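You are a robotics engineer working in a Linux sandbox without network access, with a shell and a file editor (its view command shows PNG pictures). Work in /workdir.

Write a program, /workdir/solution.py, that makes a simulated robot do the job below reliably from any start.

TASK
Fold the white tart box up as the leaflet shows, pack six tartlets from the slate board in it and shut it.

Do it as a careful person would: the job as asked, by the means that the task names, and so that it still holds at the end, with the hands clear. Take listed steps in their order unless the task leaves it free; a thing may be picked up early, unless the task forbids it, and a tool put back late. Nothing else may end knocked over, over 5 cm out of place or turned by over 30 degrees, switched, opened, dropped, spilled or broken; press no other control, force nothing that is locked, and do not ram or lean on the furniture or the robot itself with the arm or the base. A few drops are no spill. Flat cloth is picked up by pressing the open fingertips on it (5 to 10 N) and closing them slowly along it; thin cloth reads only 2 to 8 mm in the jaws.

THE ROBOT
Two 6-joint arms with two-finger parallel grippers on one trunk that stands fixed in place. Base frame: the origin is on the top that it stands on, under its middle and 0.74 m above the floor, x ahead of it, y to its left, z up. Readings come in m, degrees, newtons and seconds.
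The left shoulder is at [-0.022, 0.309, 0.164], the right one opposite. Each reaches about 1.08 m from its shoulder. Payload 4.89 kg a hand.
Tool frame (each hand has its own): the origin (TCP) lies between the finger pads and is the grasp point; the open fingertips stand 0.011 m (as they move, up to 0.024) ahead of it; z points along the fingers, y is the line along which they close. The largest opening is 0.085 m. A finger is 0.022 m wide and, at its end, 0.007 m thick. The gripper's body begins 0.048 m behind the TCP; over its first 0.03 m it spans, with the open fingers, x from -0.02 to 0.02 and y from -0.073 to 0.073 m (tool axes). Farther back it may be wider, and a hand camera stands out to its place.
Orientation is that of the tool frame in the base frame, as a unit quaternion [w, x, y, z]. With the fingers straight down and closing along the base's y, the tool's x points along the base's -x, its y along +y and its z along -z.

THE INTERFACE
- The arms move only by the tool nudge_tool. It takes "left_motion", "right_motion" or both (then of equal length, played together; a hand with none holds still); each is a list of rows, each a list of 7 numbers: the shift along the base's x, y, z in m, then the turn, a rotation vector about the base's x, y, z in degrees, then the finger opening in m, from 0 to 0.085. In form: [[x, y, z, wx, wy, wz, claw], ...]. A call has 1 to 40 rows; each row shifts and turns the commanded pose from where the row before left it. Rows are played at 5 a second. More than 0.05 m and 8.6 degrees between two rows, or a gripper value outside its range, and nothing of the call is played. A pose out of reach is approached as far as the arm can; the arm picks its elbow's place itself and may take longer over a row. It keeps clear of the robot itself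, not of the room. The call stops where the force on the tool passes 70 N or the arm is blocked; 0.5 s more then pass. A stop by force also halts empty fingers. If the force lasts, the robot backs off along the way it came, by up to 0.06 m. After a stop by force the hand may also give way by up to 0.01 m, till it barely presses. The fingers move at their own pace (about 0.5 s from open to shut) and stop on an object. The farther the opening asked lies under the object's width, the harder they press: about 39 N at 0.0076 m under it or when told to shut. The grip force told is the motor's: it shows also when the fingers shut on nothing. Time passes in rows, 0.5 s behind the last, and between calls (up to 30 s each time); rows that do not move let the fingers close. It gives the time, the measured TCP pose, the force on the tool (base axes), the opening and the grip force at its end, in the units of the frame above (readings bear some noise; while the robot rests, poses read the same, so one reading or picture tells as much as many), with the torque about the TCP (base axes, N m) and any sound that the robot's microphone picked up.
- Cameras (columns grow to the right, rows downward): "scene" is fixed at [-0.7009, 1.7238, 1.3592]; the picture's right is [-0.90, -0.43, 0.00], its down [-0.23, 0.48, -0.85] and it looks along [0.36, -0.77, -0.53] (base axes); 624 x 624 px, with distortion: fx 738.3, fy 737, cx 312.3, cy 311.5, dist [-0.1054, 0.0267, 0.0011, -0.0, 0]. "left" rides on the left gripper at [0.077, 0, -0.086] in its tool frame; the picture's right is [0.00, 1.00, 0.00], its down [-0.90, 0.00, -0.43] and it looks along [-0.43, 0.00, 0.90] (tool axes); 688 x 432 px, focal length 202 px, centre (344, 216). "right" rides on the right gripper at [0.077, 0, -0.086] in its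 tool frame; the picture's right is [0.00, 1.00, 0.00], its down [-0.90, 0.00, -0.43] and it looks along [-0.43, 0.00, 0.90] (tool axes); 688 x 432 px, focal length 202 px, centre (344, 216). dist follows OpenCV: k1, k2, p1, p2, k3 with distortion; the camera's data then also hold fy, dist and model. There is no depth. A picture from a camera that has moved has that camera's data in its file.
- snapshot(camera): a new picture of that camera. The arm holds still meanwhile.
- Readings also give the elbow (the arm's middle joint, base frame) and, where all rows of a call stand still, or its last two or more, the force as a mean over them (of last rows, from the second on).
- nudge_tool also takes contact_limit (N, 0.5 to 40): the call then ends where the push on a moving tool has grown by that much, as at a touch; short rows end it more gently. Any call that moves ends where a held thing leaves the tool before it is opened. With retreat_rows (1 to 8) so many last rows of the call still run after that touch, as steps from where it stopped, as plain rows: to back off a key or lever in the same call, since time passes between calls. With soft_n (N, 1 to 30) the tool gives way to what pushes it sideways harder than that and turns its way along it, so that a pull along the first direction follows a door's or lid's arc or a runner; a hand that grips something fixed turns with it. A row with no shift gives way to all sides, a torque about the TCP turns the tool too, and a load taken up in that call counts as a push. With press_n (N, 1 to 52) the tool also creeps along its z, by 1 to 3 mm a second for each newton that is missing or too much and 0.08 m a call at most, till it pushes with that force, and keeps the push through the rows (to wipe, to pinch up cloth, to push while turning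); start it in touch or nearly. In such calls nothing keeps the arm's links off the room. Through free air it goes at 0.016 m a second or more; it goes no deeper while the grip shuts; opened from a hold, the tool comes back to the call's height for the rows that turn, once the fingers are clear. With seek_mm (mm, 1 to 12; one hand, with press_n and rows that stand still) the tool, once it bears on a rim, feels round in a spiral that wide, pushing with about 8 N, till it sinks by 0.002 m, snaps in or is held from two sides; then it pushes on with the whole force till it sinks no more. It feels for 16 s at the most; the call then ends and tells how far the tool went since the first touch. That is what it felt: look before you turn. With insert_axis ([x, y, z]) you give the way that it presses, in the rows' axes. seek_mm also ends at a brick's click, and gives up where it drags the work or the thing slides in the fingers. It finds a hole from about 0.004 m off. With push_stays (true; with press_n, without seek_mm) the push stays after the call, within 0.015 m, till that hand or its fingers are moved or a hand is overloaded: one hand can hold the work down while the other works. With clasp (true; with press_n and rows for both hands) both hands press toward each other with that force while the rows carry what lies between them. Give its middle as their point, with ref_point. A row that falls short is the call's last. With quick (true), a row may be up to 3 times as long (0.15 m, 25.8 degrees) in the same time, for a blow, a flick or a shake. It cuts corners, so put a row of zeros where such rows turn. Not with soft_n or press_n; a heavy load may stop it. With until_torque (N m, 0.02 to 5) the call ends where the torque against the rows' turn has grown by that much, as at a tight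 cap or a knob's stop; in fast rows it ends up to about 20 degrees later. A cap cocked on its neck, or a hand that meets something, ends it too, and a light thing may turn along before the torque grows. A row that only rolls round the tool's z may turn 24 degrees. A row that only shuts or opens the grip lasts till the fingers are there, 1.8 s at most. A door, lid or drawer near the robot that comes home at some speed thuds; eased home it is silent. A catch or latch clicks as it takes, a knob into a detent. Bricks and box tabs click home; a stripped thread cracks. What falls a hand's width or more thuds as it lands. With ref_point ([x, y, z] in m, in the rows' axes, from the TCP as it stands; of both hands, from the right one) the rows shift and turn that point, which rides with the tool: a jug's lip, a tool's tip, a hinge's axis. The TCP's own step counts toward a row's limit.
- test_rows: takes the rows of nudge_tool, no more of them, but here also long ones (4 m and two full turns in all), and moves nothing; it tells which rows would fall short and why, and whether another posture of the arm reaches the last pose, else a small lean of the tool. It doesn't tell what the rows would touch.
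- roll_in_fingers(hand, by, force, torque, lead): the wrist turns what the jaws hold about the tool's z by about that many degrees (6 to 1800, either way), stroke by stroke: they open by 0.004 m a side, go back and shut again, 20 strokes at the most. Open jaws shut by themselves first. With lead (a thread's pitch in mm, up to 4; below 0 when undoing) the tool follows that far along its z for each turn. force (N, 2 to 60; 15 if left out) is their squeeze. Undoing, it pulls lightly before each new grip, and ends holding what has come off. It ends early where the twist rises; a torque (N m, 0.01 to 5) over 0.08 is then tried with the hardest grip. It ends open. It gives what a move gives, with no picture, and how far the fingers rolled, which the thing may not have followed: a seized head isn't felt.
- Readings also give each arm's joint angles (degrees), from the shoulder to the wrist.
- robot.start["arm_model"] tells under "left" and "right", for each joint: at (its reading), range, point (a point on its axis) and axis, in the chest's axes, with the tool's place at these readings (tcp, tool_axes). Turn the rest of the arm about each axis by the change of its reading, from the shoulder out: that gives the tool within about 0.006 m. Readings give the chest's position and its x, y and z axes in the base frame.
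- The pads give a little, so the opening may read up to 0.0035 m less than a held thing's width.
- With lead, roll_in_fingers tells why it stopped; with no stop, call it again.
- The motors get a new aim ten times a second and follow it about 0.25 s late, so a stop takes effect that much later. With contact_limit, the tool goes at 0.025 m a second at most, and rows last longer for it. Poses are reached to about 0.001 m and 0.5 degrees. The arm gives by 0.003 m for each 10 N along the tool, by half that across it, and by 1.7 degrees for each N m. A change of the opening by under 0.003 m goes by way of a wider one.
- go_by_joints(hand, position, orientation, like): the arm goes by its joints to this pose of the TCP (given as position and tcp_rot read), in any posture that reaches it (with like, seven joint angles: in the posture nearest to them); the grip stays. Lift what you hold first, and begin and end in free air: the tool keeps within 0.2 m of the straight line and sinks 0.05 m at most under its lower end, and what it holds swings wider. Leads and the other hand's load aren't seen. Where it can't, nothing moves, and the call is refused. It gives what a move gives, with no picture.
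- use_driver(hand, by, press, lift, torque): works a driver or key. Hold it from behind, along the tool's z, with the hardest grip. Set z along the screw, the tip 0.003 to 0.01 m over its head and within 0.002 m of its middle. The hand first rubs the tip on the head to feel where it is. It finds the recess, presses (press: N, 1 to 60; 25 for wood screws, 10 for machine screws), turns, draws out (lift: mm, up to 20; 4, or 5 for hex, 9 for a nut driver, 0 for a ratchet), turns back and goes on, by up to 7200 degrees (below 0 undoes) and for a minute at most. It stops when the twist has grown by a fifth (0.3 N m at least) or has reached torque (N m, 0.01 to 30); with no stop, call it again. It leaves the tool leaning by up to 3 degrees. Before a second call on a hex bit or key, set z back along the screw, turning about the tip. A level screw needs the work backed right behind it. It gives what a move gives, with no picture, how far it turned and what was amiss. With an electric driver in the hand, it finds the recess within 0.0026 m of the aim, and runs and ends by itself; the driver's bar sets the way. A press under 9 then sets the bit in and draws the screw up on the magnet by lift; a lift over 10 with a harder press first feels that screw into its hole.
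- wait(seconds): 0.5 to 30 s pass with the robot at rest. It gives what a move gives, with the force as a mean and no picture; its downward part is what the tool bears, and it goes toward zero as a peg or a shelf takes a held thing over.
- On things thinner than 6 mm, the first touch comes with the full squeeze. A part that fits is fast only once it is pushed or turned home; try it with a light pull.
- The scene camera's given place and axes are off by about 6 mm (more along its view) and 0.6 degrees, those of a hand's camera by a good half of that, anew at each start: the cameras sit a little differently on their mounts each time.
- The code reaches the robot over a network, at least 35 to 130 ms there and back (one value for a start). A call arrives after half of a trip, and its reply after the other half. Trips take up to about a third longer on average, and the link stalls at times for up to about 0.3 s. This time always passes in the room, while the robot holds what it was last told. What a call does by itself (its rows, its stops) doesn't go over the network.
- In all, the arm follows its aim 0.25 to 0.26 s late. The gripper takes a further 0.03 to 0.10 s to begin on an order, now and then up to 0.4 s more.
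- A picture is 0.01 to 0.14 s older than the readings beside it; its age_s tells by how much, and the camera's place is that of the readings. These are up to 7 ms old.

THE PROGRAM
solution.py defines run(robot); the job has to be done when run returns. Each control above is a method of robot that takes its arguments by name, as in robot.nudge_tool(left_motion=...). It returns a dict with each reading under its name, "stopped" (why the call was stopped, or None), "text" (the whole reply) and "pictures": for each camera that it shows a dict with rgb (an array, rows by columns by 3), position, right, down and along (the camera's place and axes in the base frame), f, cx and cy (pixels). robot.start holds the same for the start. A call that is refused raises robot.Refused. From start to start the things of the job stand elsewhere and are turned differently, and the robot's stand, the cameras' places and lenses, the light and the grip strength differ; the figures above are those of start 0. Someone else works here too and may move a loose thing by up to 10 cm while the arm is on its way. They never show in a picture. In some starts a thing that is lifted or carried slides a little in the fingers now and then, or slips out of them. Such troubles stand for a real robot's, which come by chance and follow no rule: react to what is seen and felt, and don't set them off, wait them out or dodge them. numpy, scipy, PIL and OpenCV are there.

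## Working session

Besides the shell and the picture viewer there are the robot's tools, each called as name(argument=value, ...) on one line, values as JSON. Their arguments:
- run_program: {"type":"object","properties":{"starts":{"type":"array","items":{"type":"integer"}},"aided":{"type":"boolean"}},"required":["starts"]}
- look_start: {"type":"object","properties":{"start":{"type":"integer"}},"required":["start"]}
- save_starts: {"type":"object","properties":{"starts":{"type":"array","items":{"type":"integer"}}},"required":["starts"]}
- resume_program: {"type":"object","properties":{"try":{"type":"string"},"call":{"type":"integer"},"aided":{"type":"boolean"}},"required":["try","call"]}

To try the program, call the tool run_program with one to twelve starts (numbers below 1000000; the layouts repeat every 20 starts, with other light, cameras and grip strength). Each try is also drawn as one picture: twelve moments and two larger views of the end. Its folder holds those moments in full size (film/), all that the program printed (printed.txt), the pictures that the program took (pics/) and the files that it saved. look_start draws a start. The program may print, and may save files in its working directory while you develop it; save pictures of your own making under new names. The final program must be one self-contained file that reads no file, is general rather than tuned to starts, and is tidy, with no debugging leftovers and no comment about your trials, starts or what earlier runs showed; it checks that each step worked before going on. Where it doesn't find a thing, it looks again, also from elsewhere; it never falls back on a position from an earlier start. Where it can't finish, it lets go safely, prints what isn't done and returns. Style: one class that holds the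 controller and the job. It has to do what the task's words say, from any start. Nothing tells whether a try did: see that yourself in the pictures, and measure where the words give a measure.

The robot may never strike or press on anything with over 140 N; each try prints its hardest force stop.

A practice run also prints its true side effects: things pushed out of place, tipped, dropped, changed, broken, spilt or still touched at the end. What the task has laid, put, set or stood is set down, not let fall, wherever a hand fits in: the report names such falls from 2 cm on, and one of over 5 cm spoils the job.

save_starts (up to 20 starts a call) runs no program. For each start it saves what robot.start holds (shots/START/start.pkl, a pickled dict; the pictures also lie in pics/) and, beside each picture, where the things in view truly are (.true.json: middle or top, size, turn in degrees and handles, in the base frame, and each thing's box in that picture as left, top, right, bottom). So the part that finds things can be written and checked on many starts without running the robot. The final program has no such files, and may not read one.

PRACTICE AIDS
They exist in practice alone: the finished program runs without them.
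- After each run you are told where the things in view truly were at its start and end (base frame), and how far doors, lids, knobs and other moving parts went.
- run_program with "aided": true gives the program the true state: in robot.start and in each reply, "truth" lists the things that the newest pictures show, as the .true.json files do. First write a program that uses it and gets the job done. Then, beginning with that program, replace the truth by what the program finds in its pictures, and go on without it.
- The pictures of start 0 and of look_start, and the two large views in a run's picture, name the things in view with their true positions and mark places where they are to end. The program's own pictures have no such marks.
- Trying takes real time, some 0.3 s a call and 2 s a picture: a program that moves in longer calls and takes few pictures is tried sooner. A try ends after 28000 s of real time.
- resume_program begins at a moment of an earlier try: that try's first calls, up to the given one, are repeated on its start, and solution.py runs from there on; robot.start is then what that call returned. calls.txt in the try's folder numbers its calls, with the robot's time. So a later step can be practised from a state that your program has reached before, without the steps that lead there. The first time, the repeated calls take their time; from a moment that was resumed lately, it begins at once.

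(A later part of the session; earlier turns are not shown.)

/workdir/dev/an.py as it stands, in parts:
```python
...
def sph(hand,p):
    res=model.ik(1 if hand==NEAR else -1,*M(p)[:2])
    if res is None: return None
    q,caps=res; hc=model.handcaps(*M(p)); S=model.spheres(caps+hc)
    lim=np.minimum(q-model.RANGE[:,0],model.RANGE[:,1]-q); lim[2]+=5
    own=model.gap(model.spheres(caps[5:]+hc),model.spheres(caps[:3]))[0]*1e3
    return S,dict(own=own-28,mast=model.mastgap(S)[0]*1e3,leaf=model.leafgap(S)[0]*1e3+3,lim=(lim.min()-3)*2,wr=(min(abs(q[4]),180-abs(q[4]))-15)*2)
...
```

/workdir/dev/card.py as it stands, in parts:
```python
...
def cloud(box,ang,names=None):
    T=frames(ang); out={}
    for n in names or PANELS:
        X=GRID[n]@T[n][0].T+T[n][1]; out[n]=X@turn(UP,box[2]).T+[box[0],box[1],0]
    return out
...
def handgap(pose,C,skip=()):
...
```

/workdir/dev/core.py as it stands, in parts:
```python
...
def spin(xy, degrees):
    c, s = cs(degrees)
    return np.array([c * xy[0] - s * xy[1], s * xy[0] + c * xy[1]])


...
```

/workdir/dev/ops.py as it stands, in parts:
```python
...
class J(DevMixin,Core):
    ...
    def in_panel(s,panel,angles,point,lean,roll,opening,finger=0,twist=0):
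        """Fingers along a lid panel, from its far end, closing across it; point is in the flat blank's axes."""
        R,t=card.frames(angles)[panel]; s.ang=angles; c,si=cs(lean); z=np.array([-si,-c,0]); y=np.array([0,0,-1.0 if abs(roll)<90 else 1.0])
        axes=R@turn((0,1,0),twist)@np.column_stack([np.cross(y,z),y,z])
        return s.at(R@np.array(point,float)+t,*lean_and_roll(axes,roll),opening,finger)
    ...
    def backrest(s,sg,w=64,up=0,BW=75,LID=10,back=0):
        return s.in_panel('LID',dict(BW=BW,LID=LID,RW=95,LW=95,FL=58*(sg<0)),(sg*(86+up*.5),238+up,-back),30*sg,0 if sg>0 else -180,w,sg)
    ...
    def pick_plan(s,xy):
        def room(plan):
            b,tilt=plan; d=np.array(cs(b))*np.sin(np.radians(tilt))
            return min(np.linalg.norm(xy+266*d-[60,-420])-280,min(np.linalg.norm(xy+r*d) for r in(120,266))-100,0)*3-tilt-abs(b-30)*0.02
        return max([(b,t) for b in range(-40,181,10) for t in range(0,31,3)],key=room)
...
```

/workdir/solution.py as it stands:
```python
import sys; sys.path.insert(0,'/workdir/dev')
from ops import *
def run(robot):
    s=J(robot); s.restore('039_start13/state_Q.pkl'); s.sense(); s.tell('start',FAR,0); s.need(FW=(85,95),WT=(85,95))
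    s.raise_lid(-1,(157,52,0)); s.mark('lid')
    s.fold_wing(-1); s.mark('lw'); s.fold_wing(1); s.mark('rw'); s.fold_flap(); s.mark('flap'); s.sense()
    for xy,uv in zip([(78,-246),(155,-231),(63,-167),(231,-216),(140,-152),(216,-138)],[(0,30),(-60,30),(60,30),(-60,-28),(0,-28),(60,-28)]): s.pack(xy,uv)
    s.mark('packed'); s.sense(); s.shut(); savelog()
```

```bash
cd /workdir; cat dev/dv.py dev/card.py dev/dry.py
```

```text
import sys; sys.path.insert(0,'/workdir/dev')
from core import *
import pickle, model
from PIL import Image
from lib import SHORT
PIV={'RS':(106.5,0),'LS':(-106.5,0),'FW':(0,-81.5),'BW':(0,81.5)}
class DevMixin:
    ncall=0; stage=''; worst=None
    def parts(s):
        o={}
        for t in s.truth:
            if 'now' in t:
                k=SHORT.get(t['name'][15:],t['name'])
                if s.mirror[1]<0 and k in('RS','LS','RF','LF','RB','LB','LW','RW'): k={'R':'L','L':'R'}[k[0]]+k[1]
                o[k]=t
        return o
    @property
    def truth(s): return s.reply.get('truth',[])
    def truebox(s):
        b=[t for t in s.truth if t['name']=='white tart box'][0]
        c=np.array(b['centre'][:2])*1000*s.mirror[:2]; yaw=b['yaw'] if s.mirror[1]>0 else (360-b['yaw'])%360-180
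        P=s.parts(); A=[(0,0)];Bq=[c]
        for k,v in PIV.items():
            if k in P: A.append(v);Bq.append(np.array(P[k]['pivot'][:2])*1000*s.mirror[:2])
        A=np.array([spin(a,yaw) for a in A]);Bq=np.array(Bq)
        a=A-A.mean(0);q=Bq-Bq.mean(0)
        d=np.degrees((a[:,0]*q[:,1]-a[:,1]*q[:,0]).sum()/((a*a).sum()+50**2))
        return np.array([*(Bq.mean(0)-spin(A.mean(0),d)),yaw+d]),b
    def sense(s): s.box=s.truebox()[0]
    def send(s,hand,part,rows,options):
        super().send(hand,part,rows,options); s.ncall+=1
        st=s.reply['stopped']
        if st and not('contact_limit' in options and 'changed by' in st): print('   !!',s.ncall,hand,st[:110])
        ex=[l for l in s.reply['text'].split('\n') if l and not l.startswith(('left','right','time_s','chest','head pan','stopped in','stops so'))]
        if ex: print('   ..',s.ncall,' | '.join(e[:120] for e in ex))
        miss=np.linalg.norm(s.measured(hand)[:3]-part[-1][:3])
        if not st and miss>16: print('   !! miss',s.ncall,hand,round(miss))
        other=s.aim[FAR if hand==NEAR else NEAR]
        LOG.append((s.stage,s.ncall,hand,part,other.copy(),s.box.copy()))
    def tell(s,tag,hand=None,f=0,keys=None):
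        P=s.parts(); ang=' '.join(f"{k}={P[k]['now']:.0f}" for k in (keys.split() if keys else P) if k in P)
        bx,b=s.truebox(); m=''
        if hand: m=f"{np.round(s.tip(hand,f),1).tolist()} F{np.round(s.force(hand),1).tolist()} w{s.measured(hand)[6]:.1f}"
        print(f"{s.ncall}:{tag}",m,ang,np.round(bx,1).tolist(),f"tilt{b['tilt']}" if b['tilt'] else '')
    def need(s,**rng):
        P=s.parts()
        for k,(a,b) in rng.items():
            if k in P and not a<=P[k]['now']<=b: savelog(); raise Trouble(f'{k} {P[k]["now"]}')
    def snap(s,cam,name=None):
        r=s.robot.snapshot(camera=s.side.get(cam,cam)); s.ncall+=1
        s.reply=dict(s.reply,truth=r.get('truth',[]))
        if name: pickle.dump(r,open(name+'.pkl','wb')); Image.fromarray(r['pictures'][s.side.get(cam,cam)]['rgb']).save(name+'.png')
        return r
    def mark(s,name):
        pickle.dump(dict(aim=s.aim,box=s.box,mirror=s.mirror),open(f'state_{name}.pkl','wb')); print(f'== {name} at call {s.ncall}'); s.stage=name
    def restore(s,path):
        d=pickle.load(open('/workdir/runs/'+path,'rb')); s.face(d['mirror'][1]<0); s.aim=d['aim']; s.box=d['box']
LOG=[]
def savelog(): pickle.dump(LOG,open('log.pkl','wb'))
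from core import *
def _panels():
    P={'base':(None,None,None,[(-106.5,-81.5),(106.5,-81.5),(106.5,81.5),(-106.5,81.5)])}
    band=lambda u,a,b:[(-u,a),(u,a),(u,b),(-u,b)]
    P['FW']=('base',(0,-81.5),(0,-1),band(106.5,-126.7,-81.5))
    P['WT']=('FW',(0,-126.7),(0,-1),band(106.5,-133.4,-126.7))
    P['IW']=('WT',(0,-133.4),(0,-1),band(103,-175,-133.4))
    P['BW']=('base',(0,81.5),(0,1),band(106.5,81.5,126.7))
    P['LID']=('BW',(0,126.7),(0,1),band(103,126.7,280))
    P['FL']=('LID',(0,280),(0,1),[(-97,280),(97,280),(87,316),(-87,316)])
    for s,n in((1,'R'),(-1,'L')):
        m=lambda pts:[(s*u,v) for u,v in pts]
        P[n+'S']=('base',(s*106.5,0),(s,0),m([(106.5,-78.2),(151.7,-78.2),(151.7,78.2),(106.5,78.2)]))
        P[n+'F']=(n+'S',(0,-78.2),(0,-1),m([(109,-78.2),(109,-135.5),(141,-135.5),(150.5,-120.5),(150.5,-78.2)]))
        P[n+'B']=(n+'S',(0,78.2),(0,1),m([(109,78.2),(109,128.8),(141,128.8),(150.5,113.8),(150.5,78.2)]))
        P[n+'W']=('LID',(s*103,0),(s,0),m([(103,133),(120,140),(133,155),(138.5,173),(138.5,259),(103,272)]))
    return P
PANELS=_panels()
def frames(ang):
    T={}
    for n,(par,h,o,_) in PANELS.items():
        if par is None: R=turn((1,0,0),ang.get(n,0)); h=np.array([0,-83,0.]); T[n]=(R,h-R@h); continue
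        R=turn((o[1],-o[0],0),ang.get(n,0)); h=np.array([*h,1.5]); Rp,tp=T[par]
        T[n]=(Rp@R,Rp@(h-R@h)+tp)
    return T
import cv2
def _grid(poly):
    poly=np.array(poly,np.float32); lo,hi=poly.min(0),poly.max(0)
    g=[(u,v) for u in np.linspace(lo[0],hi[0],int((hi[0]-lo[0])/6)+2) for v in np.linspace(lo[1],hi[1],int((hi[1]-lo[1])/6)+2) if cv2.pointPolygonTest(poly,(float(u),float(v)),True)>-0.1]
    return np.column_stack([g,np.full(len(g),1.5)])
GRID={n:_grid(p[3]) for n,p in PANELS.items()}
def cloud(box,ang,names=None):
    T=frames(ang); out={}
    for n in names or PANELS:
        X=GRID[n]@T[n][0].T+T[n][1]; out[n]=X@turn(UP,box[2]).T+[box[0],box[1],0]
    return out
def handboxes(w):
    t=tip_offset(w,0)[2]; B=[]
    for s in(1,-1):
        B+=[('pad',11,(s*w/2,s*(w/2+7)),(t-37.5,t)),('plate',11,(s*(w/2+7),s*(w/2+12)),(t-48,t-7)),('knuckle',15,(s*w/2,s*(w/2+32)),(t-66,t-44))]
    k=62+w*11/85
    B+=[('links',20,(-k,k),(-95,-55)),('palm',20,(-35,35),(-60,-48)),('body',38,(-38,38),(-200,-80))]
    out=[(n,np.array([0,sum(y)/2,sum(z)/2]),np.array([x,abs(y[1]-y[0])/2,abs(z[1]-z[0])/2])) for n,x,y,z in B]
    return out+[('cam',np.array([83,0,-102]),np.array([20,21,20])),('arm',np.array([50,0,-122]),np.array([30,18,12])),('box',np.array([-43,0,-105]),np.array([10,20,20]))]
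def handgap(pose,C,skip=()):
    R=attitude(pose); best=(1e9,)
    for pn,X in C.items():
        L=(X-pose[:3])@R
        for n,c,h in handboxes(pose[6]):
            if (pn,n) in skip or ('*',n) in skip or (pn,'*') in skip: continue
            d=np.abs(L-c)-h; g=(np.linalg.norm(np.maximum(d,0),axis=1)+np.minimum(d.max(1),0)).min()-1.5
            if g<best[0]: best=(round(float(g),1),pn,n)
    return best
def tablegap(pose):
    R=attitude(pose); return min((round(float(pose[2]+(R@c)[2]-np.abs(R[2])@h),1),n) for n,c,h in handboxes(pose[6]) if n!='pad')
import sys; sys.path.insert(0,'/workdir/dev')
from an import *
import ops,dv
class Dry:
    """Kinematic stand-in: mix in ahead of the job class."""
    def __init__(s,robot=None):
        s.mirror=np.ones(3); s.side={NEAR:'left',FAR:'right'}; s.reply={'stopped':None}; s.rows=[]; s.box=np.array([106,195,0.])
        s.aim={NEAR:np.array([230,190,110,0,0,-90,0.]),FAR:np.array([150,50,150,0,0,90,0.])}; s.tag=''
    def restore(s,path): d=pickle.load(open('/workdir/runs/'+path,'rb')); s.aim=d['aim']; s.box=d['box']
    def measured(s,hand): return s.aim[hand].copy() if not hasattr(s,'last') or s.last[0]!=hand else s.last[1].copy()
    def force(s,hand): return np.array([10.,10,3])
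    def sense(s): pass
    def need(s,**k): pass
    def face(s,m): pass
    def tell(s,tag,*a,**k): s.tag=tag
    def mark(s,name): s.stage=name
    def snap(s,*a): pass
    def piv(s): pass
    cardcheck=1; truth=[]
    def reading(s,*a): return 0
    def catch_edge(s,hand,P,R,out,k,want=10): s.travel(hand,P(R+7,0,2,10),120); s.move(hand,P(R+7,0,2,-1)); return 0,-1
    def send(s,hand,part,rows,options):
        s.ncall+=1; s.last=(hand,part[-1]); import inspect
        fn=[f.function for f in inspect.stack(0)[2:7] if f.function not in('move','<module>','run','settle','dry')][::-1]
        s.rows.append((s.stage+':'+'/'.join(fn),hand,part,s.aim[FAR if hand==NEAR else NEAR].copy(),s.box.copy(),dict(getattr(s,'ang',{}))))
def report(s,limit=10):
    out={}
    for name,hand,part,other,box,ang in s.rows:
        if ang and hasattr(s,'cardcheck'):
            C=card.cloud(box,dict(RS=90,LS=90,RF=90,LF=90,RB=90,LB=90,FW=90,WT=90,IW=90,**ang))
            for h,p in((hand,part[-1]),('other',other)):
                g=card.handgap(p,C,skip=[('*','pad'),('*','plate')])
                key=('card',name.split('/')[0],g[1],g[2])
                if g[0]<min(limit,5) and g[0]<out.get(key,(999,))[0]: out[key]=(g[0],h,' '.join(f'{k}{v:.0f}' for k,v in ang.items()))
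        O=sph(FAR if hand==NEAR else NEAR,other)
        for p in part[1::2]+[part[-1]]:
            x=sph(hand,p)
            m={'ik':-999} if x is None else dict(x[1],NF=model.gap(x[0],O[0])[0]*1e3-8 if O else -999)
            for k,v in m.items():
                key=(name.split('/')[0],hand,k)
                if v<limit and v<out.get(key,(999,))[0]: out[key]=(round(v),np.round(p).astype(int).tolist())
    for k,v in out.items(): print(*k,*v)
if __name__=='__main__':
    import importlib.util
    spec=importlib.util.spec_from_file_location('sol','/workdir/solution.py'); m=importlib.util.module_from_spec(spec); spec.loader.exec_module(m)
    made=[]
    class D(Dry,m.J):
        def __init__(s,r): Dry.__init__(s); made.append(s)
    model.LEAFSIDE=int(sys.argv[2]) if len(sys.argv)>2 else 1; m.print=ops.print=lambda *a:None; m.J=D; m.savelog=lambda:None; m.run(None); report(made[0],int(sys.argv[1]) if len(sys.argv)>1 else 10); print(made[0].ncall,'calls')
```

```bash
cd /workdir; cat dev/model.py dev/an.py; sed -n 1,60p dev/lib.py; ls runs | tail -20; cat /tmp/f2.py
```

```text
from lib import *
RANGE=np.array([[-170,170],[-95,112],[2,164],[-66,273],[-170,170],[-175,175]],float)
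MIR=np.diag([1.,-1,1])
def ik(side,p,R,flip=1):
    """side +1 left, -1 right. returns q (6, deg), key points dict or None"""
    if side<0: p=MIR@p; R=MIR@R@MIR
    b=np.array([0.06,0.42,0.164]); a=R[:,2]; w=p-0.242*a; d=w-b; rho=np.hypot(d[0],d[1])
    if rho<0.135: return None
    phi=np.arctan2(d[1],d[0])+np.arcsin(0.134/rho)
    f=np.array([np.cos(phi),np.sin(phi),0]); n=np.array([-f[1],f[0],0])
    e=np.cross(a,n)
    if np.linalg.norm(e)<1e-6: return None
    e=flip*unit(e); w1=w-0.1*e
    r,h=(w1-b)@f,w1[2]-b[2]; L=np.hypot(r,h)
    c3=(L*L-0.425**2-0.392**2)/(2*0.425*0.392)
    if abs(c3)>1: return None
    q3=np.arccos(c3); q2=np.arctan2(r,h)-np.arctan2(0.392*np.sin(q3),0.425+0.392*np.cos(q3))
    q4=np.degrees(q2+q3-np.arctan2(e@f,e[2]))+90; q4=(q4+76)%360-76
    q5=180-np.degrees(np.arctan2(a@np.cross(n,e),a@n)); q5=(q5+180)%360-180
    q6=np.degrees(np.arctan2(-R[:,0]@np.cross(-a,e),-R[:,0]@e))
    q=np.array([-np.degrees(phi),np.degrees(q2),np.degrees(q3),q4,q5,q6])
    S=b-0.138*n; E=S+0.425*(np.sin(q2)*f+np.cos(q2)*EZ)
    caps=[(b*[1,1,0]+[0,0,0.03],b+[0,0,0.02],0.07),(b,S-0.01*n,0.06),(S,E,0.055),(E-0.01*n,E+0.131*n,0.06),
          (E+0.131*n,w1+0.127*n,0.042),(w1+0.145*n,w1,0.042),(w1-0.015*e,w,0.042),(w-0.015*a,p-0.11*a,0.04)]
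    if side<0: caps=[(MIR@x,MIR@y,r) for x,y,r in caps]
    return q,caps
def handcaps(p,R,w):
    t=tipdepth(w); T=lambda x,y,z: p+R@np.array([x,y,z])
    out=[]
    ky=0.054+0.015*w/0.085; kz=-0.067-0.018*(w/0.085)**1.3
    for s in(1,-1):
        out+=[(T(0,s*(w/2+0.004),t-0.009),T(0,s*(w/2+0.006),t-0.04),0.0095),(T(0,s*(w/2+0.021),t-0.052),T(0,s*(ky-0.004),kz),0.013)]
    out+=[(T(0,0,-0.07),T(0,0,-0.1),0.03),(T(0.083,0,-0.1),T(0.04,0,-0.12),0.018),(T(-0.04,0,-0.095),T(-0.04,0,-0.115),0.018)]
    return out
def spheres(caps):
    P=[];Rr=[];I=[]
    for i,(x,y,r) in enumerate(caps):
        k=max(2,int(np.linalg.norm(y-x)/(0.7*r))+2)
        P.append(np.linspace(x,y,k));Rr+= [r]*k; I+=[i]*k
    return np.vstack(P),np.array(Rr),np.array(I)
def gap(A,B):
    D=np.linalg.norm(A[0][:,None]-B[0][None],axis=2)-A[1][:,None]-B[1][None]
    i,j=np.unravel_index(D.argmin(),D.shape); return D[i,j],A[2][i],B[2][j]
def mastgap(S):
    P,r,I=S; rr=np.hypot(P[:,0],P[:,1])
    g1=np.hypot(np.maximum(rr-0.06,0),np.maximum(P[:,2]-0.105,0))-r
    g2=rr-0.03-r
    g=np.minimum(g1,g2); i=g.argmin(); return g[i],I[i]
def leafgap(S):
    P,r,I=S; G=[]
    for sg,x0,ymax in((1,0.284+0.1*np.clip(P[:,1]-0.134,-0.2,0.06),0.44),(-1,-0.072+0*P[:,1],0.24),(-1,-0.088+0*P[:,1],0.36)):
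        n=unit([-0.91*sg,0,0.42]); d=P.copy(); d[:,0]-=x0; up=d@unit([0.42*sg,0,0.91]); side=np.maximum(P[:,1]-ymax,0)
        if LEAFSIDE*sg<0: continue
        G.append(np.sqrt(np.maximum(d@n,0)**2+np.maximum(up-0.29,0)**2+side**2)+np.minimum(d@n,0)*(up<0.29)*(side==0)-r)
    g=np.min(G,0); i=g.argmin(); return g[i],I[i]
LEAFSIDE=0
def margins(near=None,far=None):
    out={};SS={}
    for nm,s,pose in(('N',1,near),('F',-1,far)):
        if pose is None: continue
        res=ik(s,pose[0],pose[1])
        if res is None: out[nm]='NOIK'; continue
        q,caps=res; hc=handcaps(*pose[:3]); SS[nm]=spheres(caps+hc)
        own=gap(spheres(caps[5:]+hc),spheres(caps[:3])); m=mastgap(SS[nm]); l=leafgap(SS[nm])
        lim=np.minimum(q-RANGE[:,0],RANGE[:,1]-q)
        out[nm]=f"q{np.round(q).astype(int).tolist()}{'!' if lim.min()<3 else ''} own {own[0]*1e3:.0f}({own[1]+5},{own[2]}) mast {m[0]*1e3:.0f}({m[1]}) leaf {l[0]*1e3:.0f}({l[1]})"
    if len(SS)==2: g=gap(SS['N'],SS['F']); out['NF']=f"{g[0]*1e3:.0f}({g[1]},{g[2]})"
    return ' '.join(f'{k}:{v}' for k,v in out.items())
def bp(c,yaw):
    B=rot(EZ,yaw); c=np.array([*c,0.])
    def wp(tip,R,w,f=0):
        Rw=B@R; return (c+B@(np.array(tip,float)/1000)-Rw@np.array([0,f*w/2,tipdepth(w)]),Rw,w)
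    return wp
import sys; sys.path.insert(0,'/workdir/dev')
from core import *; import model, pickle
def M(p): return (p[:3]/1000,attitude(p),p[6]/1000)
def mg(near=None,far=None): return model.margins(None if near is None else M(near),None if far is None else M(far))
if __name__=='__main__':
    L=pickle.load(open(sys.argv[1]+'/log.pkl','rb')); calls=[int(a) for a in sys.argv[2:]]
    for st,n,h,part,other,box in L:
        if n in calls:
            for i in sorted({len(part)//3,2*len(part)//3,len(part)-1}):
                p=part[i]; print(n,i,h,np.round(p).astype(int).tolist(),mg(p,other) if h==NEAR else mg(other,p))
import card
def sph(hand,p):
    res=model.ik(1 if hand==NEAR else -1,*M(p)[:2])
    if res is None: return None
    q,caps=res; hc=model.handcaps(*M(p)); S=model.spheres(caps+hc)
    lim=np.minimum(q-model.RANGE[:,0],model.RANGE[:,1]-q); lim[2]+=5
    own=model.gap(model.spheres(caps[5:]+hc),model.spheres(caps[:3]))[0]*1e3
    return S,dict(own=own-28,mast=model.mastgap(S)[0]*1e3,leaf=model.leafgap(S)[0]*1e3+3,lim=(lim.min()-3)*2,wr=(min(abs(q[4]),180-abs(q[4]))-15)*2)
class F(Core):
    def __init__(s,box): s.box=np.array(box,float)
def best(hand,make,leans,rolls,others=(),extra=None,top=3,cap=25):
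    res=[]
    O=[sph(FAR if hand==NEAR else NEAR,o)[0] for o in others]
    for l in leans:
        for r in rolls:
            worst={}
            for i,p in enumerate(make(l,r)):
                x=sph(hand,p)
                if x is None: worst={'ik':-999}; break
                S,m=x
                if O: m['NF']=min(model.gap(S,o)[0]*1e3 for o in O)-8
                if extra and min(m.values())>-10: m.update(extra(i,p))
                for k,v in m.items(): worst[k]=min(worst.get(k,999),v)
                if min(worst.values())<-25: break
            res.append((min(min(worst.values()),cap)-0.05*np.hypot(*l),l,r,{k:round(v) for k,v in worst.items() if v<40}))
    res.sort(key=lambda x:-x[0]); return [(l,r,m) for _,l,r,m in res[:top]]
LEANS=[(a,b) for a in range(-30,31,10) for b in range(-30,31,10) if np.hypot(a,b)<37]
def earpath(s,sg,end,l,roll,z):
    out=[]
    for deg in(-25,20,60,100,145):
        c,si=cs(deg); along=np.array([-sg*si,end*c]); back=np.array([sg*c,end*si]); b=spin(back,-roll)
        half=1.5+abs(b[0])*11+abs(b[1])*11
        out.append(s.at((*(np.array([106.5*sg,78.2*end])+along*32+back*half),z),l,roll))
    return out
ROLLS={NEAR:(45,0,-45,-90,-135,-180),FAR:(-45,0,45,90,135,180)}
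def holder(s,hand,others,uvs,C,top=2):
    res=[]
    for uv in uvs:
        for l,r,m in best(hand,lambda l,r:[s.at((*uv,3),l,r)],LEANS,ROLLS[hand],others,extra=lambda i,p:{'card':card.handgap(p,C,skip=[('*','pad'),('base','plate'),('FW','plate'),('WT','plate'),('IW','plate'),('BW','plate')])[0]*2},top=1):
            res.append((min(list(m.values())+[25])-0.05*np.hypot(*l),uv,l,r,m))
    res.sort(key=lambda x:-x[0]); return [x[1:] for x in res[:top]]

def earpose(s,sg,end,deg,lean,roll,z=14,r=30):
    R=attitude([0,0,0,*lean,roll]); rise=(46-z)/-R[2,2]
    corners=np.array([R@[x,y*(7 if h==0 else 12),-h] for x in(-11,11) for y in(-1,1) for h in(0,8,rise)])
    c,si=cs(deg); along=np.array([-sg*si,end*c]); back=np.array([sg*c,end*si])
    depth=corners[:,:2]@back; wgt=np.exp(-(depth-depth.min())/2); touch=wgt@corners[:,:2]/wgt.sum()
    return s.at((*(np.array([106.5*sg,78.2*end])+along*(r-touch@along)+back*(1.5-depth.min())),z),lean,roll)
import numpy as np, pickle, json, time
from scipy.spatial.transform import Rotation as Rot
from PIL import Image
np.set_printoptions(precision=4, suppress=True, linewidth=160)

def unit(v):
    v=np.asarray(v,float); return v/np.linalg.norm(v)
def rot(axis,deg):
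    return Rot.from_rotvec(unit(axis)*np.radians(deg)).as_matrix()
def frame(z,y):
    z=unit(z); y=np.asarray(y,float); y=unit(y-z*(y@z)); return np.column_stack([np.cross(y,z),y,z])
def frame_zx(z,x):
    z=unit(z); x=np.asarray(x,float); x=unit(x-z*(x@z)); return np.column_stack([x,np.cross(z,x),z])
def q2R(q): return Rot.from_quat([q[1],q[2],q[3],q[0]]).as_matrix()
def R2q(R):
    q=Rot.from_matrix(R).as_quat(); return [float(q[3]),float(q[0]),float(q[1]),float(q[2])]

class Dev:
    def __init__(s,robot):
        s.r=robot; s.last=robot.start; s.cmd={}; s.grip={}; s.n=0
        for h in('left','right'):
            s.cmd[h]=s.pose(h); s.grip[h]=min(0.085,max(0,s.last[h+'_grip_width']))
    def pose(s,h):
        return np.array(s.last[h+'_position'],float), q2R(s.last[h+'_tcp_rot'])
    def show(s,tag=''):
        r=s.last
        print(f"[{tag}] t={r.get('time_s')} stopped={r.get('stopped')}")
        for h in('left','right'):
            if h+'_position' in r:
                print('   ',h,r[h+'_position'],'F',r.get(h+'_ft_force'),'w',r.get(h+'_grip_width'),'gf',r.get(h+'_gripper_force'),'q',r.get(h+'_joint angles'))
    def rows(s,h,wps,step=0.04,ang=7.5):
        p,R=s.cmd[h]; g=s.grip[h]; out=[]
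        for wp in wps:
            p2,R2,g2=wp[:3]
            p2=p if p2 is None else np.asarray(p2,float); R2=R if R2 is None else R2; g2=g if g2 is None else g2
            w=np.degrees(Rot.from_matrix(R2@R.T).as_rotvec()); d=p2-p
            n=wp[3] if len(wp)>3 else 1
            n=max(n,int(np.ceil(np.linalg.norm(d)/step)),int(np.ceil(np.linalg.norm(w)/ang)))
            for k in range(n): out.append([*map(float,d/n),*map(float,w/n),float(g+(g2-g)*(k+1)/n)])
            p,R,g=p2,R2,g2
        return out,(p,R),g
    def move(s,h,wps,step=0.04,ang=7.5,**kw):
        rows,end,g=s.rows(h,wps,step,ang)
        for i in range(0,len(rows),40):
            s.last=s.r.nudge_tool(**{h+'_motion':rows[i:i+40]},**kw); s.n+=1
            if s.last['stopped']:
                s.cmd[h]=s.pose(h); s.grip[h]=g; return s.last
        s.cmd[h]=end; s.grip[h]=g
        return s.last
    def joints(s,h,p,R,like=None):
        kw={} if like is None else {'like':[float(v) for v in like]}
        s.last=s.r.go_by_joints(hand=h,position=[float(v) for v in p],orientation=R2q(R),**kw); s.n+=1
        s.cmd[h]=s.pose(h); return s.last
    def snap(s,cam,name=None):
        r=s.r.snapshot(camera=cam); s.n+=1
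        pic=r['pictures'][cam]
        if name:
            Image.fromarray(pic['rgb']).save(name+'.png')
            pickle.dump(r,open(name+'.pkl','wb'))
        return r
024_start13
025_start13
026_start13
027_start13
028_start13
029_start13
030_start13
031_start13
032_start13
033_start13
034_start13
035_start13
036_start13
037_start13
038_start13
039_start13
040_start13
041_start13
042_start13
043_start13
import sys; sys.path.insert(0,'/workdir/dev')
from dry import *
from ops import J
class D(Dry,J): pass
def armcard(S,C):
    P,r,I=S; m=I<8; best=(999,)
    for n,X in C.items():
        D=np.linalg.norm(P[m][:,None]*1e3-X[None,::2],axis=2)-r[m][:,None]*1e3
        if D.min()<best[0]: best=(round(D.min()),n,int(I[m][np.unravel_index(D.argmin(),D.shape)[0]]))
    return best
for sg,box in((-1,(157,28,0)),(1,(200,70,-25))):
    model.LEAFSIDE=-sg; s=D(); s.box=np.array(box,float); print(sg)
    path=[(28,-17,-10,90,60,215,60)]+s.lid_path(sg)+[(0,b,l,15,0,241) for b,l in((60,46),(32,80),(20,92),(50,40))]
    for p in path:
        n=s.side_grip(sg,*p); f=s.wall_grip(p[0]); x=sph(NEAR,n); y=sph(FAR,f); C=card.cloud(s.box,s.ang,['BW','LID','FL','RW','LW'])
        q=model.ik(1,*M(n)[:2])[0]
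        print(p,np.round(n).astype(int).tolist(),np.round(q).astype(int).tolist(),{k:round(v) for k,v in x[1].items() if v<30},{k:round(v) for k,v in y[1].items() if v<30},'NF',round(model.gap(x[0],y[0])[0]*1e3),armcard(x[0],C),card.tablegap(n)[0],card.handgap(n,C,skip=[('*','pad'),('*','plate')]))
```

```bash
cd /workdir; ls shots/0; cat > /tmp/t1.py <<'E'
import sys; sys.path.insert(0,'/workdir/dev')
from dry import *
from ops import J
import json,glob
class D(Dry,J): pass
s=D()
for n in range(20):
    T={}
    for f in glob.glob(f'shots/{n}/**/*.true.json',recursive=True):
        d=json.load(open(f)); d=d['things'] if isinstance(d,dict) and 'things' in d else d
        for t in d:
            if 'centre' in t: T[(t['name'],tuple(t['centre']))]=t
    m=-1 if n in(5,7,9,15) else 1
    P=sorted([np.array(t['centre'][:2])*[1000,1000*m] for t in T.values() if t['name']=='tartlet'],key=lambda p:np.linalg.norm(p-[60,-420]))
    print(n,[(*np.round(p).astype(int).tolist(),*s.pick_plan(p)) for p in P])
E
python /tmp/t1.py
```

```text
pics
start.pkl
0 [(91, -274, 70, 30), (164, -307, 30, 30), (123, -203, 60, 12), (196, -236, 30, 12), (155, -132, 30, 0)]
1 [(129, -264, 40, 27), (57, -235, 90, 21), (159, -190, 30, 9), (87, -160, 40, 6)]
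2 [(92, -221, 70, 18), (14, -220, 80, 18), (170, -222, 50, 12), (93, -141, 30, 0), (15, -140, 30, 0), (171, -142, 30, 0)]
3 [(22, -227, 70, 21), (98, -211, 70, 15), (174, -194, 50, 6), (5, -149, 30, 3), (81, -132, 30, 0), (157, -116, 30, 0)]
4 []
5 [(115, -270, 70, 27), (179, -227, 50, 12), (135, -160, 30, 3), (244, -183, 30, 0), (200, -117, 30, 0)]
6 [(194, -336, 30, 30), (187, -259, 30, 18), (274, -328, 30, 12), (266, -251, 30, 3), (179, -181, 50, 3), (259, -173, 30, 0)]
7 [(84, -201, 50, 15), (162, -200, 40, 9), (240, -200, 30, 0), (83, -121, 30, 0), (161, -120, 30, 0), (239, -120, 30, 0)]
8 [(151, -224, 40, 15), (122, -151, 30, 3), (197, -122, 30, 0)]
9 [(121, -215, 60, 15), (45, -200, 60, 15), (197, -230, 30, 12), (137, -137, 30, 0), (60, -121, 30, 0), (213, -152, 30, 0)]
10 [(40, -269, 80, 30), (109, -233, 50, 21), (3, -198, 80, 12), (73, -162, 50, 6), (142, -126, 30, 0)]
11 [(121, -235, 40, 21), (230, -257, 30, 12), (79, -169, 80, 6), (188, -192, 30, 6), (146, -126, 30, 0)]
12 [(98, -246, 60, 24), (170, -217, 40, 12), (67, -172, 50, 9), (140, -143, 30, 0), (242, -187, 30, 0), (212, -113, 30, 0)]
13 [(78, -246, 70, 24), (155, -231, 60, 15), (63, -167, 80, 6), (231, -216, 50, 3), (140, -152, 30, 0), (216, -138, 30, 0)]
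14 [(158, -202, 60, 9), (234, -220, 30, 6), (310, -238, 30, 0), (177, -124, 30, 0), (253, -142, 30, 0), (329, -160, 30, 0)]
15 [(187, -265, 40, 18), (155, -194, 40, 9), (49, -157, 40, 6), (122, -123, 30, 0)]
16 [(140, -256, 40, 24), (204, -300, 30, 21), (76, -212, 60, 18), (185, -190, 30, 6), (250, -234, 40, 3), (121, -146, 30, 0)]
17 [(193, -184, 30, 3), (105, -116, 30, 0), (271, -172, 30, 0), (182, -105, 30, 0), (259, -93, 30, 0)]
18 [(87, -197, 80, 12), (163, -214, 40, 12), (240, -230, 30, 6), (104, -119, 30, 0), (180, -136, 30, 0), (256, -152, 30, 0)]
19 [(32, -183, 90, 9), (110, -185, 60, 9), (188, -186, 50, 3), (34, -103, 30, 0), (112, -105, 30, 0), (189, -106, 30, 0)]
```

```bash
cd /workdir; cat > /tmp/t2.py <<'E'
import sys; sys.path.insert(0,'/workdir/dev')
from dry import *
from ops import J
class D(Dry,J): pass
s=D(); model.LEAFSIDE=1
for box,BW,LID in(((157,52,0),64,6),((160,70,0),64,6),((160,70,0),55,6)):
    s.box=np.array(box,float); n=s.backrest(-1,BW=BW,LID=LID); x=sph(NEAR,n); print(box,BW,np.round(n),{k:round(v) for k,v in x[1].items() if v<30})
    C=card.cloud(s.box,dict(RS=90,LS=90,RF=90,LF=90,RB=90,LB=90,FW=90,WT=90,IW=90,**s.ang))
    for uv in[(u,v) for v in(30,-28) for u in(-60,0,60)]:
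        o=[]
        for r in(-45,45,135,215):
            m={}
            for z,w in((9,57),(70,57)):
                p=s.at((*uv,z),(0,0),r,w); y=sph(FAR,p)
                mm=dict(y[1],NF=model.gap(x[0],y[0])[0]*1e3-8); g=card.handgap(p,C,skip=[('base','*')]); mm[g[1]+g[2]]=g[0]
                for k,v in mm.items(): m[k]=min(m.get(k,99),v)
            k=min(m,key=m.get); o.append(f'{r}:{k} {m[k]:.0f}')
        print('  ',uv,' | '.join(o))
E
python /tmp/t2.py; python - <<'E'
import json,glob
f=sorted(glob.glob('/workdir/shots/13/pics/*.true.json'))[0]; d=json.load(open(f)); d=d['things'] if isinstance(d,dict) else d
for t in d:
    if t['name'] in('tartlet','slate board','white tart box') or 'now' not in t: print(str(t)[:330])
E
```

```text
(157, 52, 0) 64 [  62.  168.  172.  -31.   18. -175.   64.] {'own': 26, 'lim': 23}
   (-60, 30) -45:NF -26 | 45:NF -14 | 135:NF -13 | 215:NF -20
   (0, 30) -45:NF -0 | 45:BWpad 19 | 135:BWpad 19 | 215:RWcam 11
   (60, 30) -45:RWlinks -4 | 45:RSknuckle 5 | 135:RWlinks -4 | 215:RWcam 2
   (-60, -28) -45:mast -13 | 45:mast 4 | 135:mast -13 | 215:mast 1
   (0, -28) -45:IWknuckle 5 | 45:IWknuckle 5 | 135:IWknuckle 5 | 215:IWknuckle 5
   (60, -28) -45:IWknuckle 5 | 45:IWknuckle 5 | 135:IWknuckle 5 | 215:IWknuckle 5
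(160, 70, 0) 64 [  65.  186.  172.  -31.   18. -175.   64.] {'own': 16, 'lim': 20}
   (-60, 30) -45:NF -26 | 45:NF -14 | 135:NF -13 | 215:NF -20
   (0, 30) -45:NF -0 | 45:BWpad 19 | 135:BWpad 19 | 215:RWcam 11
   (60, 30) -45:RWlinks -4 | 45:RSknuckle 5 | 135:RWlinks -4 | 215:RWcam 2
   (-60, -28) -45:mast -13 | 45:mast -3 | 135:mast -13 | 215:mast 3
   (0, -28) -45:IWknuckle 5 | 45:IWknuckle 5 | 135:IWknuckle 5 | 215:IWknuckle 5
   (60, -28) -45:IWknuckle 5 | 45:IWknuckle 5 | 135:IWknuckle 5 | 215:IWknuckle 5
(160, 70, 0) 55 [  65.  212.  164.  -31.   26. -172.   64.] {'own': -32, 'lim': 7}
   (-60, 30) -45:mast -9 | 45:mast -9 | 135:mast -9 | 215:mast -9
   (0, 30) -45:NF 4 | 45:BWpad 19 | 135:BWpad 19 | 215:BWpad 16
   (60, 30) -45:RSknuckle 5 | 45:RSknuckle 5 | 135:RSknuckle 5 | 215:RSknuckle 5
   (-60, -28) -45:mast -13 | 45:mast -3 | 135:mast -13 | 215:mast 3
   (0, -28) -45:IWknuckle 5 | 45:IWknuckle 5 | 135:IWknuckle 5 | 215:IWknuckle 5
   (60, -28) -45:IWknuckle 5 | 45:IWknuckle 5 | 135:IWknuckle 5 | 215:IWknuckle 5
{'name': 'white tart box', 'centre': [0.066, 0.167, 0.002], 'size': [0.213, 0.163, 0.003], 'yaw': -11.0, 'tilt': 0, 'foot_top_z': [0.0, 0.003]}
{'name': 'tartlet', 'centre': [0.216, -0.138, 0.021], 'size': [0.048, 0.047, 0.018], 'yaw': 109.0, 'tilt': 0, 'foot_top_z': [0.012, 0.03], 'box': [231, 0, 276, 46]}
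{'name': 'white tart box inside', 'top': [0.066, 0.169, 0.003], 'size': [0.186, 0.126], 'yaw': -11.0}
{'name': 'tartlet', 'centre': [0.231, -0.216, 0.021], 'size': [0.048, 0.047, 0.018], 'yaw': 156.0, 'tilt': 0, 'foot_top_z': [0.012, 0.03], 'box': [164, 6, 213, 61]}
{'name': 'tartlet', 'centre': [0.155, -0.231, 0.021], 'size': [0.048, 0.047, 0.018], 'yaw': 62.0, 'tilt': 0, 'foot_top_z': [0.012, 0.03]}
{'name': 'tartlet', 'centre': [0.078, -0.246, 0.021], 'size': [0.048, 0.047, 0.018], 'yaw': -32.0, 'tilt': 0, 'foot_top_z': [0.012, 0.03]}
{'name': 'tartlet', 'centre': [0.063, -0.167, 0.021], 'size': [0.048, 0.047, 0.018], 'yaw': -79.0, 'tilt': 0, 'foot_top_z': [0.012, 0.03]}
{'name': 'tartlet', 'centre': [0.14, -0.152, 0.021], 'size': [0.048, 0.047, 0.018], 'yaw': 15.0, 'tilt': 0, 'foot_top_z': [0.012, 0.03]}
{'name': 'tart box leaflet', 'centre': [0.451, 0.106, 0.133], 'size': [0.42, 0.193, 0.265], 'yaw': -95.0, 'tilt': 0, 'foot_top_z': [0.0, 0.265], 'box': [243, 135, 688, 432]}
{'name': 'slate board', 'centre': [0.147, -0.192, 0.006], 'size': [0.16, 0.24, 0.012], 'yaw': -79.0, 'tilt': 0, 'foot_top_z': [0.0, 0.012], 'box': [144, 0, 302, 88]}
```

```bash
cd /workdir; cat > /tmp/t2.py <<'E'
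import sys; sys.path.insert(0,'/workdir/dev')
from dry import *
from ops import J
class D(Dry,J): pass
s=D(); model.LEAFSIDE=1
for box,BW,LID,psi,v in(((160,52,0),64,6,45,238),((160,52,0),64,6,60,238),((160,52,0),64,6,75,238),((160,52,0),60,6,60,238)):
    s.box=np.array(box,float); n=s.in_panel('LID',dict(BW=BW,LID=LID,RW=95,LW=95,FL=58),(-88,v,0),-psi,-180,50,-1); x=sph(NEAR,n)
    C=card.cloud(s.box,dict(RS=90,LS=90,RF=90,LF=90,RB=90,LB=90,FW=90,WT=90,IW=90,**s.ang))
    print(box,BW,psi,np.round(n),{k:round(v) for k,v in x[1].items() if v<30},card.handgap(n,C,skip=[('*','pad'),('*','plate')]))
    for uv in[(-60,30),(0,30),(-60,-28),(60,30)]:
        o=[]
        for r in(-45,0,45,90,135,180,215):
            m={}
            for z,w in((9,57),(70,57)):
                p=s.at((*uv,z),(0,0),r,w); y=sph(FAR,p)
                mm=dict(y[1],NF=model.gap(x[0],y[0])[0]*1e3-8); g=card.handgap(p,C,skip=[('base','*')]); mm[g[1]+g[2]]=g[0]
                for k,v in mm.items(): m[k]=min(m.get(k,99),v)
            k=min(m,key=m.get); o.append(f'{r}:{k} {m[k]:.0f}')
        print('  ',uv,' | '.join(o))
E
python /tmp/t2.py
```

```text
(160, 52, 0) 64 45 [  57.  174.  169.  -46.   16. -172.   50.] {'lim': 25} (4.2, 'LID', 'knuckle')
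   (-60, 30) -45:NF -26 | 0:mast -6 | 45:NF -9 | 90:mast -6 | 135:mast -6 | 180:mast -6 | 215:NF -17
   (0, 30) -45:NF 5 | 0:LIDknuckle 12 | 45:BWpad 19 | 90:RBknuckle 34 | 135:BWpad 19 | 180:LIDknuckle 12 | 215:RWcam 11
   (-60, -28) -45:mast -12 | 0:mast -19 | 45:IWknuckle 5 | 90:mast -13 | 135:mast -12 | 180:mast 1 | 215:mast 2
   (60, 30) -45:RWlinks -4 | 0:RBknuckle 6 | 45:RSknuckle 5 | 90:RSplate 4 | 135:RWlinks -4 | 180:RBknuckle 6 | 215:RWcam 2
(160, 52, 0) 64 60 [  54.  173.  165.  -61.   12. -168.   50.] {'wr': 28} (14.2, 'LID', 'knuckle')
   (-60, 30) -45:NF -26 | 0:mast -6 | 45:NF -10 | 90:mast -6 | 135:mast -6 | 180:mast -6 | 215:NF -18
   (0, 30) -45:LIDcam 7 | 0:LIDknuckle 12 | 45:BWpad 19 | 90:RBknuckle 34 | 135:BWpad 19 | 180:LIDknuckle 12 | 215:RWcam 11
   (-60, -28) -45:mast -12 | 0:mast -19 | 45:IWknuckle 5 | 90:mast -13 | 135:mast -12 | 180:mast 1 | 215:mast 2
   (60, 30) -45:RWlinks -4 | 0:RBknuckle 6 | 45:RSknuckle 5 | 90:RSplate 4 | 135:RWlinks -4 | 180:RBknuckle 6 | 215:RWcam 2
(160, 52, 0) 64 75 [  52.  171.  160.  -76.    7. -165.   50.] {'lim': 19, 'wr': 15} (22.2, 'LID', 'knuckle')
   (-60, 30) -45:NF -19 | 0:mast -6 | 45:NF -12 | 90:mast -6 | 135:mast -6 | 180:mast -6 | 215:NF -19
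   (0, 30) -45:LIDcam 7 | 0:LIDknuckle 12 | 45:BWpad 19 | 90:RBknuckle 34 | 135:BWpad 19 | 180:LIDknuckle 12 | 215:RWcam 11
   (-60, -28) -45:mast -12 | 0:mast -19 | 45:IWknuckle 5 | 90:mast -13 | 135:mast -12 | 180:mast 1 | 215:mast 2
   (60, 30) -45:RWlinks -4 | 0:RBknuckle 6 | 45:RSknuckle 5 | 90:RSplate 4 | 135:RWlinks -4 | 180:RBknuckle 6 | 215:RWcam 2
(160, 52, 0) 60 60 [  54.  184.  161.  -61.   14. -166.   50.] {'lim': 29, 'wr': 26} (14.2, 'LID', 'knuckle')
   (-60, 30) -45:NF -22 | 0:mast -6 | 45:mast -6 | 90:mast -6 | 135:mast -6 | 180:mast -6 | 215:NF -6
   (0, 30) -45:NF 10 | 0:BWplate 15 | 45:BWpad 19 | 90:RBknuckle 34 | 135:BWpad 19 | 180:BWplate 15 | 215:RWcam 15
   (-60, -28) -45:mast -12 | 0:mast -19 | 45:IWknuckle 5 | 90:mast -13 | 135:mast -12 | 180:mast 1 | 215:mast 2
   (60, 30) -45:RWlinks 0 | 0:RBknuckle 6 | 45:RSknuckle 5 | 90:RSplate 4 | 135:RWlinks 0 | 180:RBknuckle 6 | 215:RSknuckle 5
```

```bash
cd /workdir; cat > /tmp/t2.py <<'E'
import sys; sys.path.insert(0,'/workdir/dev')
from dry import *
from ops import J
class D(Dry,J): pass
s=D(); model.LEAFSIDE=1
order=[(-60,30),(-60,-26),(0,30),(60,30),(0,-26),(60,-26)]
for box,BW,LID,psi,v in(((160,45,0),62,6,45,238),((160,30,0),62,6,45,238),((160,60,0),62,6,45,238)):
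    s.box=np.array(box,float); n=s.in_panel('LID',dict(BW=BW,LID=LID,RW=95,LW=95,FL=58),(-88,v,0),-psi,-180,64,-1); x=sph(NEAR,n)
    C=card.cloud(s.box,dict(RS=90,LS=90,RF=90,LF=90,RB=90,LB=90,FW=90,WT=90,IW=90,**s.ang))
    print(box,BW,psi,np.round(n),{k:round(v) for k,v in x[1].items() if v<30},card.handgap(n,C,skip=[('*','pad'),('*','plate')]))
    for i,uv in enumerate(order):
        o=[]; a=np.radians(np.arange(0,360,15))
        C2=dict(C)
        for j,q in enumerate(order[:i]): C2[f'T{j}']=np.array([(*(s.box[:2]+spin(np.add(q,22.5*np.array([np.cos(t),np.sin(t)])),s.box[2])),z) for t in a for z in(12,20)])
        for r in range(-75,216,15):
          for t in(-16,-8,0,8,16):
            m={}
            for z,w in((9,57),(70,57)):
                p=s.at((*uv,z),t*np.array(cs(r)),r,w); y=sph(FAR,p)
                mm=dict(y[1],NF=model.gap(x[0],y[0])[0]*1e3-8); g=card.handgap(p,C2,skip=[('base','*')]); mm[g[1]+g[2]]=g[0]*(2 if g[1][0]=='T' else 1)
                for k,v in mm.items(): m[k]=min(m.get(k,99),v)
            k=min(m,key=m.get); o.append((min(m[k],12)-abs(t)*.1,f'{r},{t}:{k} {m[k]:.0f}'))
        print('  ',uv,' | '.join(x for _,x in sorted(o)[::-1][:4]))
E
python /tmp/t2.py
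```

```text
(160, 45, 0) 62 45 [  59.  166.  168.  -46.   17. -171.   64.] {'lim': 24} (4.2, 'LID', 'knuckle')
   (-60, 30) 150,-16:LBplate 11 | 150,-8:LBplate 10 | 180,-8:LBplate 6 | 0,8:LBplate 6
   (-60, -26) 45,0:mast 6 | 45,8:T0plate 6 | 60,8:LSknuckle 4 | 60,16:LSknuckle 3
   (0, 30) 45,0:T0plate 15 | 30,0:LIDknuckle 15 | 210,0:RWcam 13 | 195,0:LIDknuckle 13
   (60, 30) 30,-16:RBplate 11 | 210,16:RBplate 11 | 30,-8:RBplate 10 | 210,8:RBplate 10
   (0, -26) 45,0:T2plate 9 | 135,0:T2plate 9 | -45,0:T2plate 9 | 45,8:T2plate 6
   (60, -26) 45,0:T3plate 9 | 135,0:T3plate 9 | -45,0:T3plate 9 | 135,8:T3plate 6
(160, 30, 0) 62 45 [  59.  151.  168.  -46.   17. -171.   64.] {'lim': 26} (4.2, 'LID', 'knuckle')
   (-60, 30) 150,-16:LBplate 11 | 150,-8:mast 9 | 180,-8:LBplate 6 | 0,8:LBplate 6
   (-60, -26) 45,8:T0plate 6 | 135,-8:IWknuckle 2 | -45,8:IWknuckle 2 | 60,16:LSknuckle 3
   (0, 30) 45,0:T0plate 15 | 30,0:LIDknuckle 15 | 210,0:RWcam 13 | 195,0:LIDknuckle 13
   (60, 30) 30,-16:RBplate 11 | 210,16:RBplate 11 | 30,-8:RBplate 10 | 210,8:RBplate 10
   (0, -26) 45,0:T2plate 9 | 135,0:T2plate 9 | -45,0:T2plate 9 | 45,8:T2plate 6
   (60, -26) 45,0:T3plate 9 | 135,0:T3plate 9 | -45,0:T3plate 9 | 135,8:T3plate 6
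(160, 60, 0) 62 45 [  59.  181.  168.  -46.   17. -171.   64.] {'own': 24, 'lim': 22} (4.2, 'LID', 'knuckle')
   (-60, 30) 150,-16:LBplate 11 | 150,-8:LBplate 10 | 135,-16:LSknuckle 8 | 180,-8:LBplate 6
   (-60, -26) 45,8:T0plate 6 | 60,0:LSplate 4 | 60,8:LSknuckle 4 | 75,8:LSknuckle 2
   (0, 30) 45,0:T0plate 15 | 30,0:LIDknuckle 15 | 210,0:RWcam 13 | 195,0:LIDknuckle 13
   (60, 30) 30,-16:RBplate 11 | 210,16:RBplate 11 | 30,-8:RBplate 10 | 210,8:RBplate 10
   (0, -26) 45,0:T2plate 9 | 135,0:T2plate 9 | -45,0:T2plate 9 | 45,8:T2plate 6
   (60, -26) 45,0:T3plate 9 | 135,0:T3plate 9 | -45,0:T3plate 9 | 135,8:T3plate 6
```

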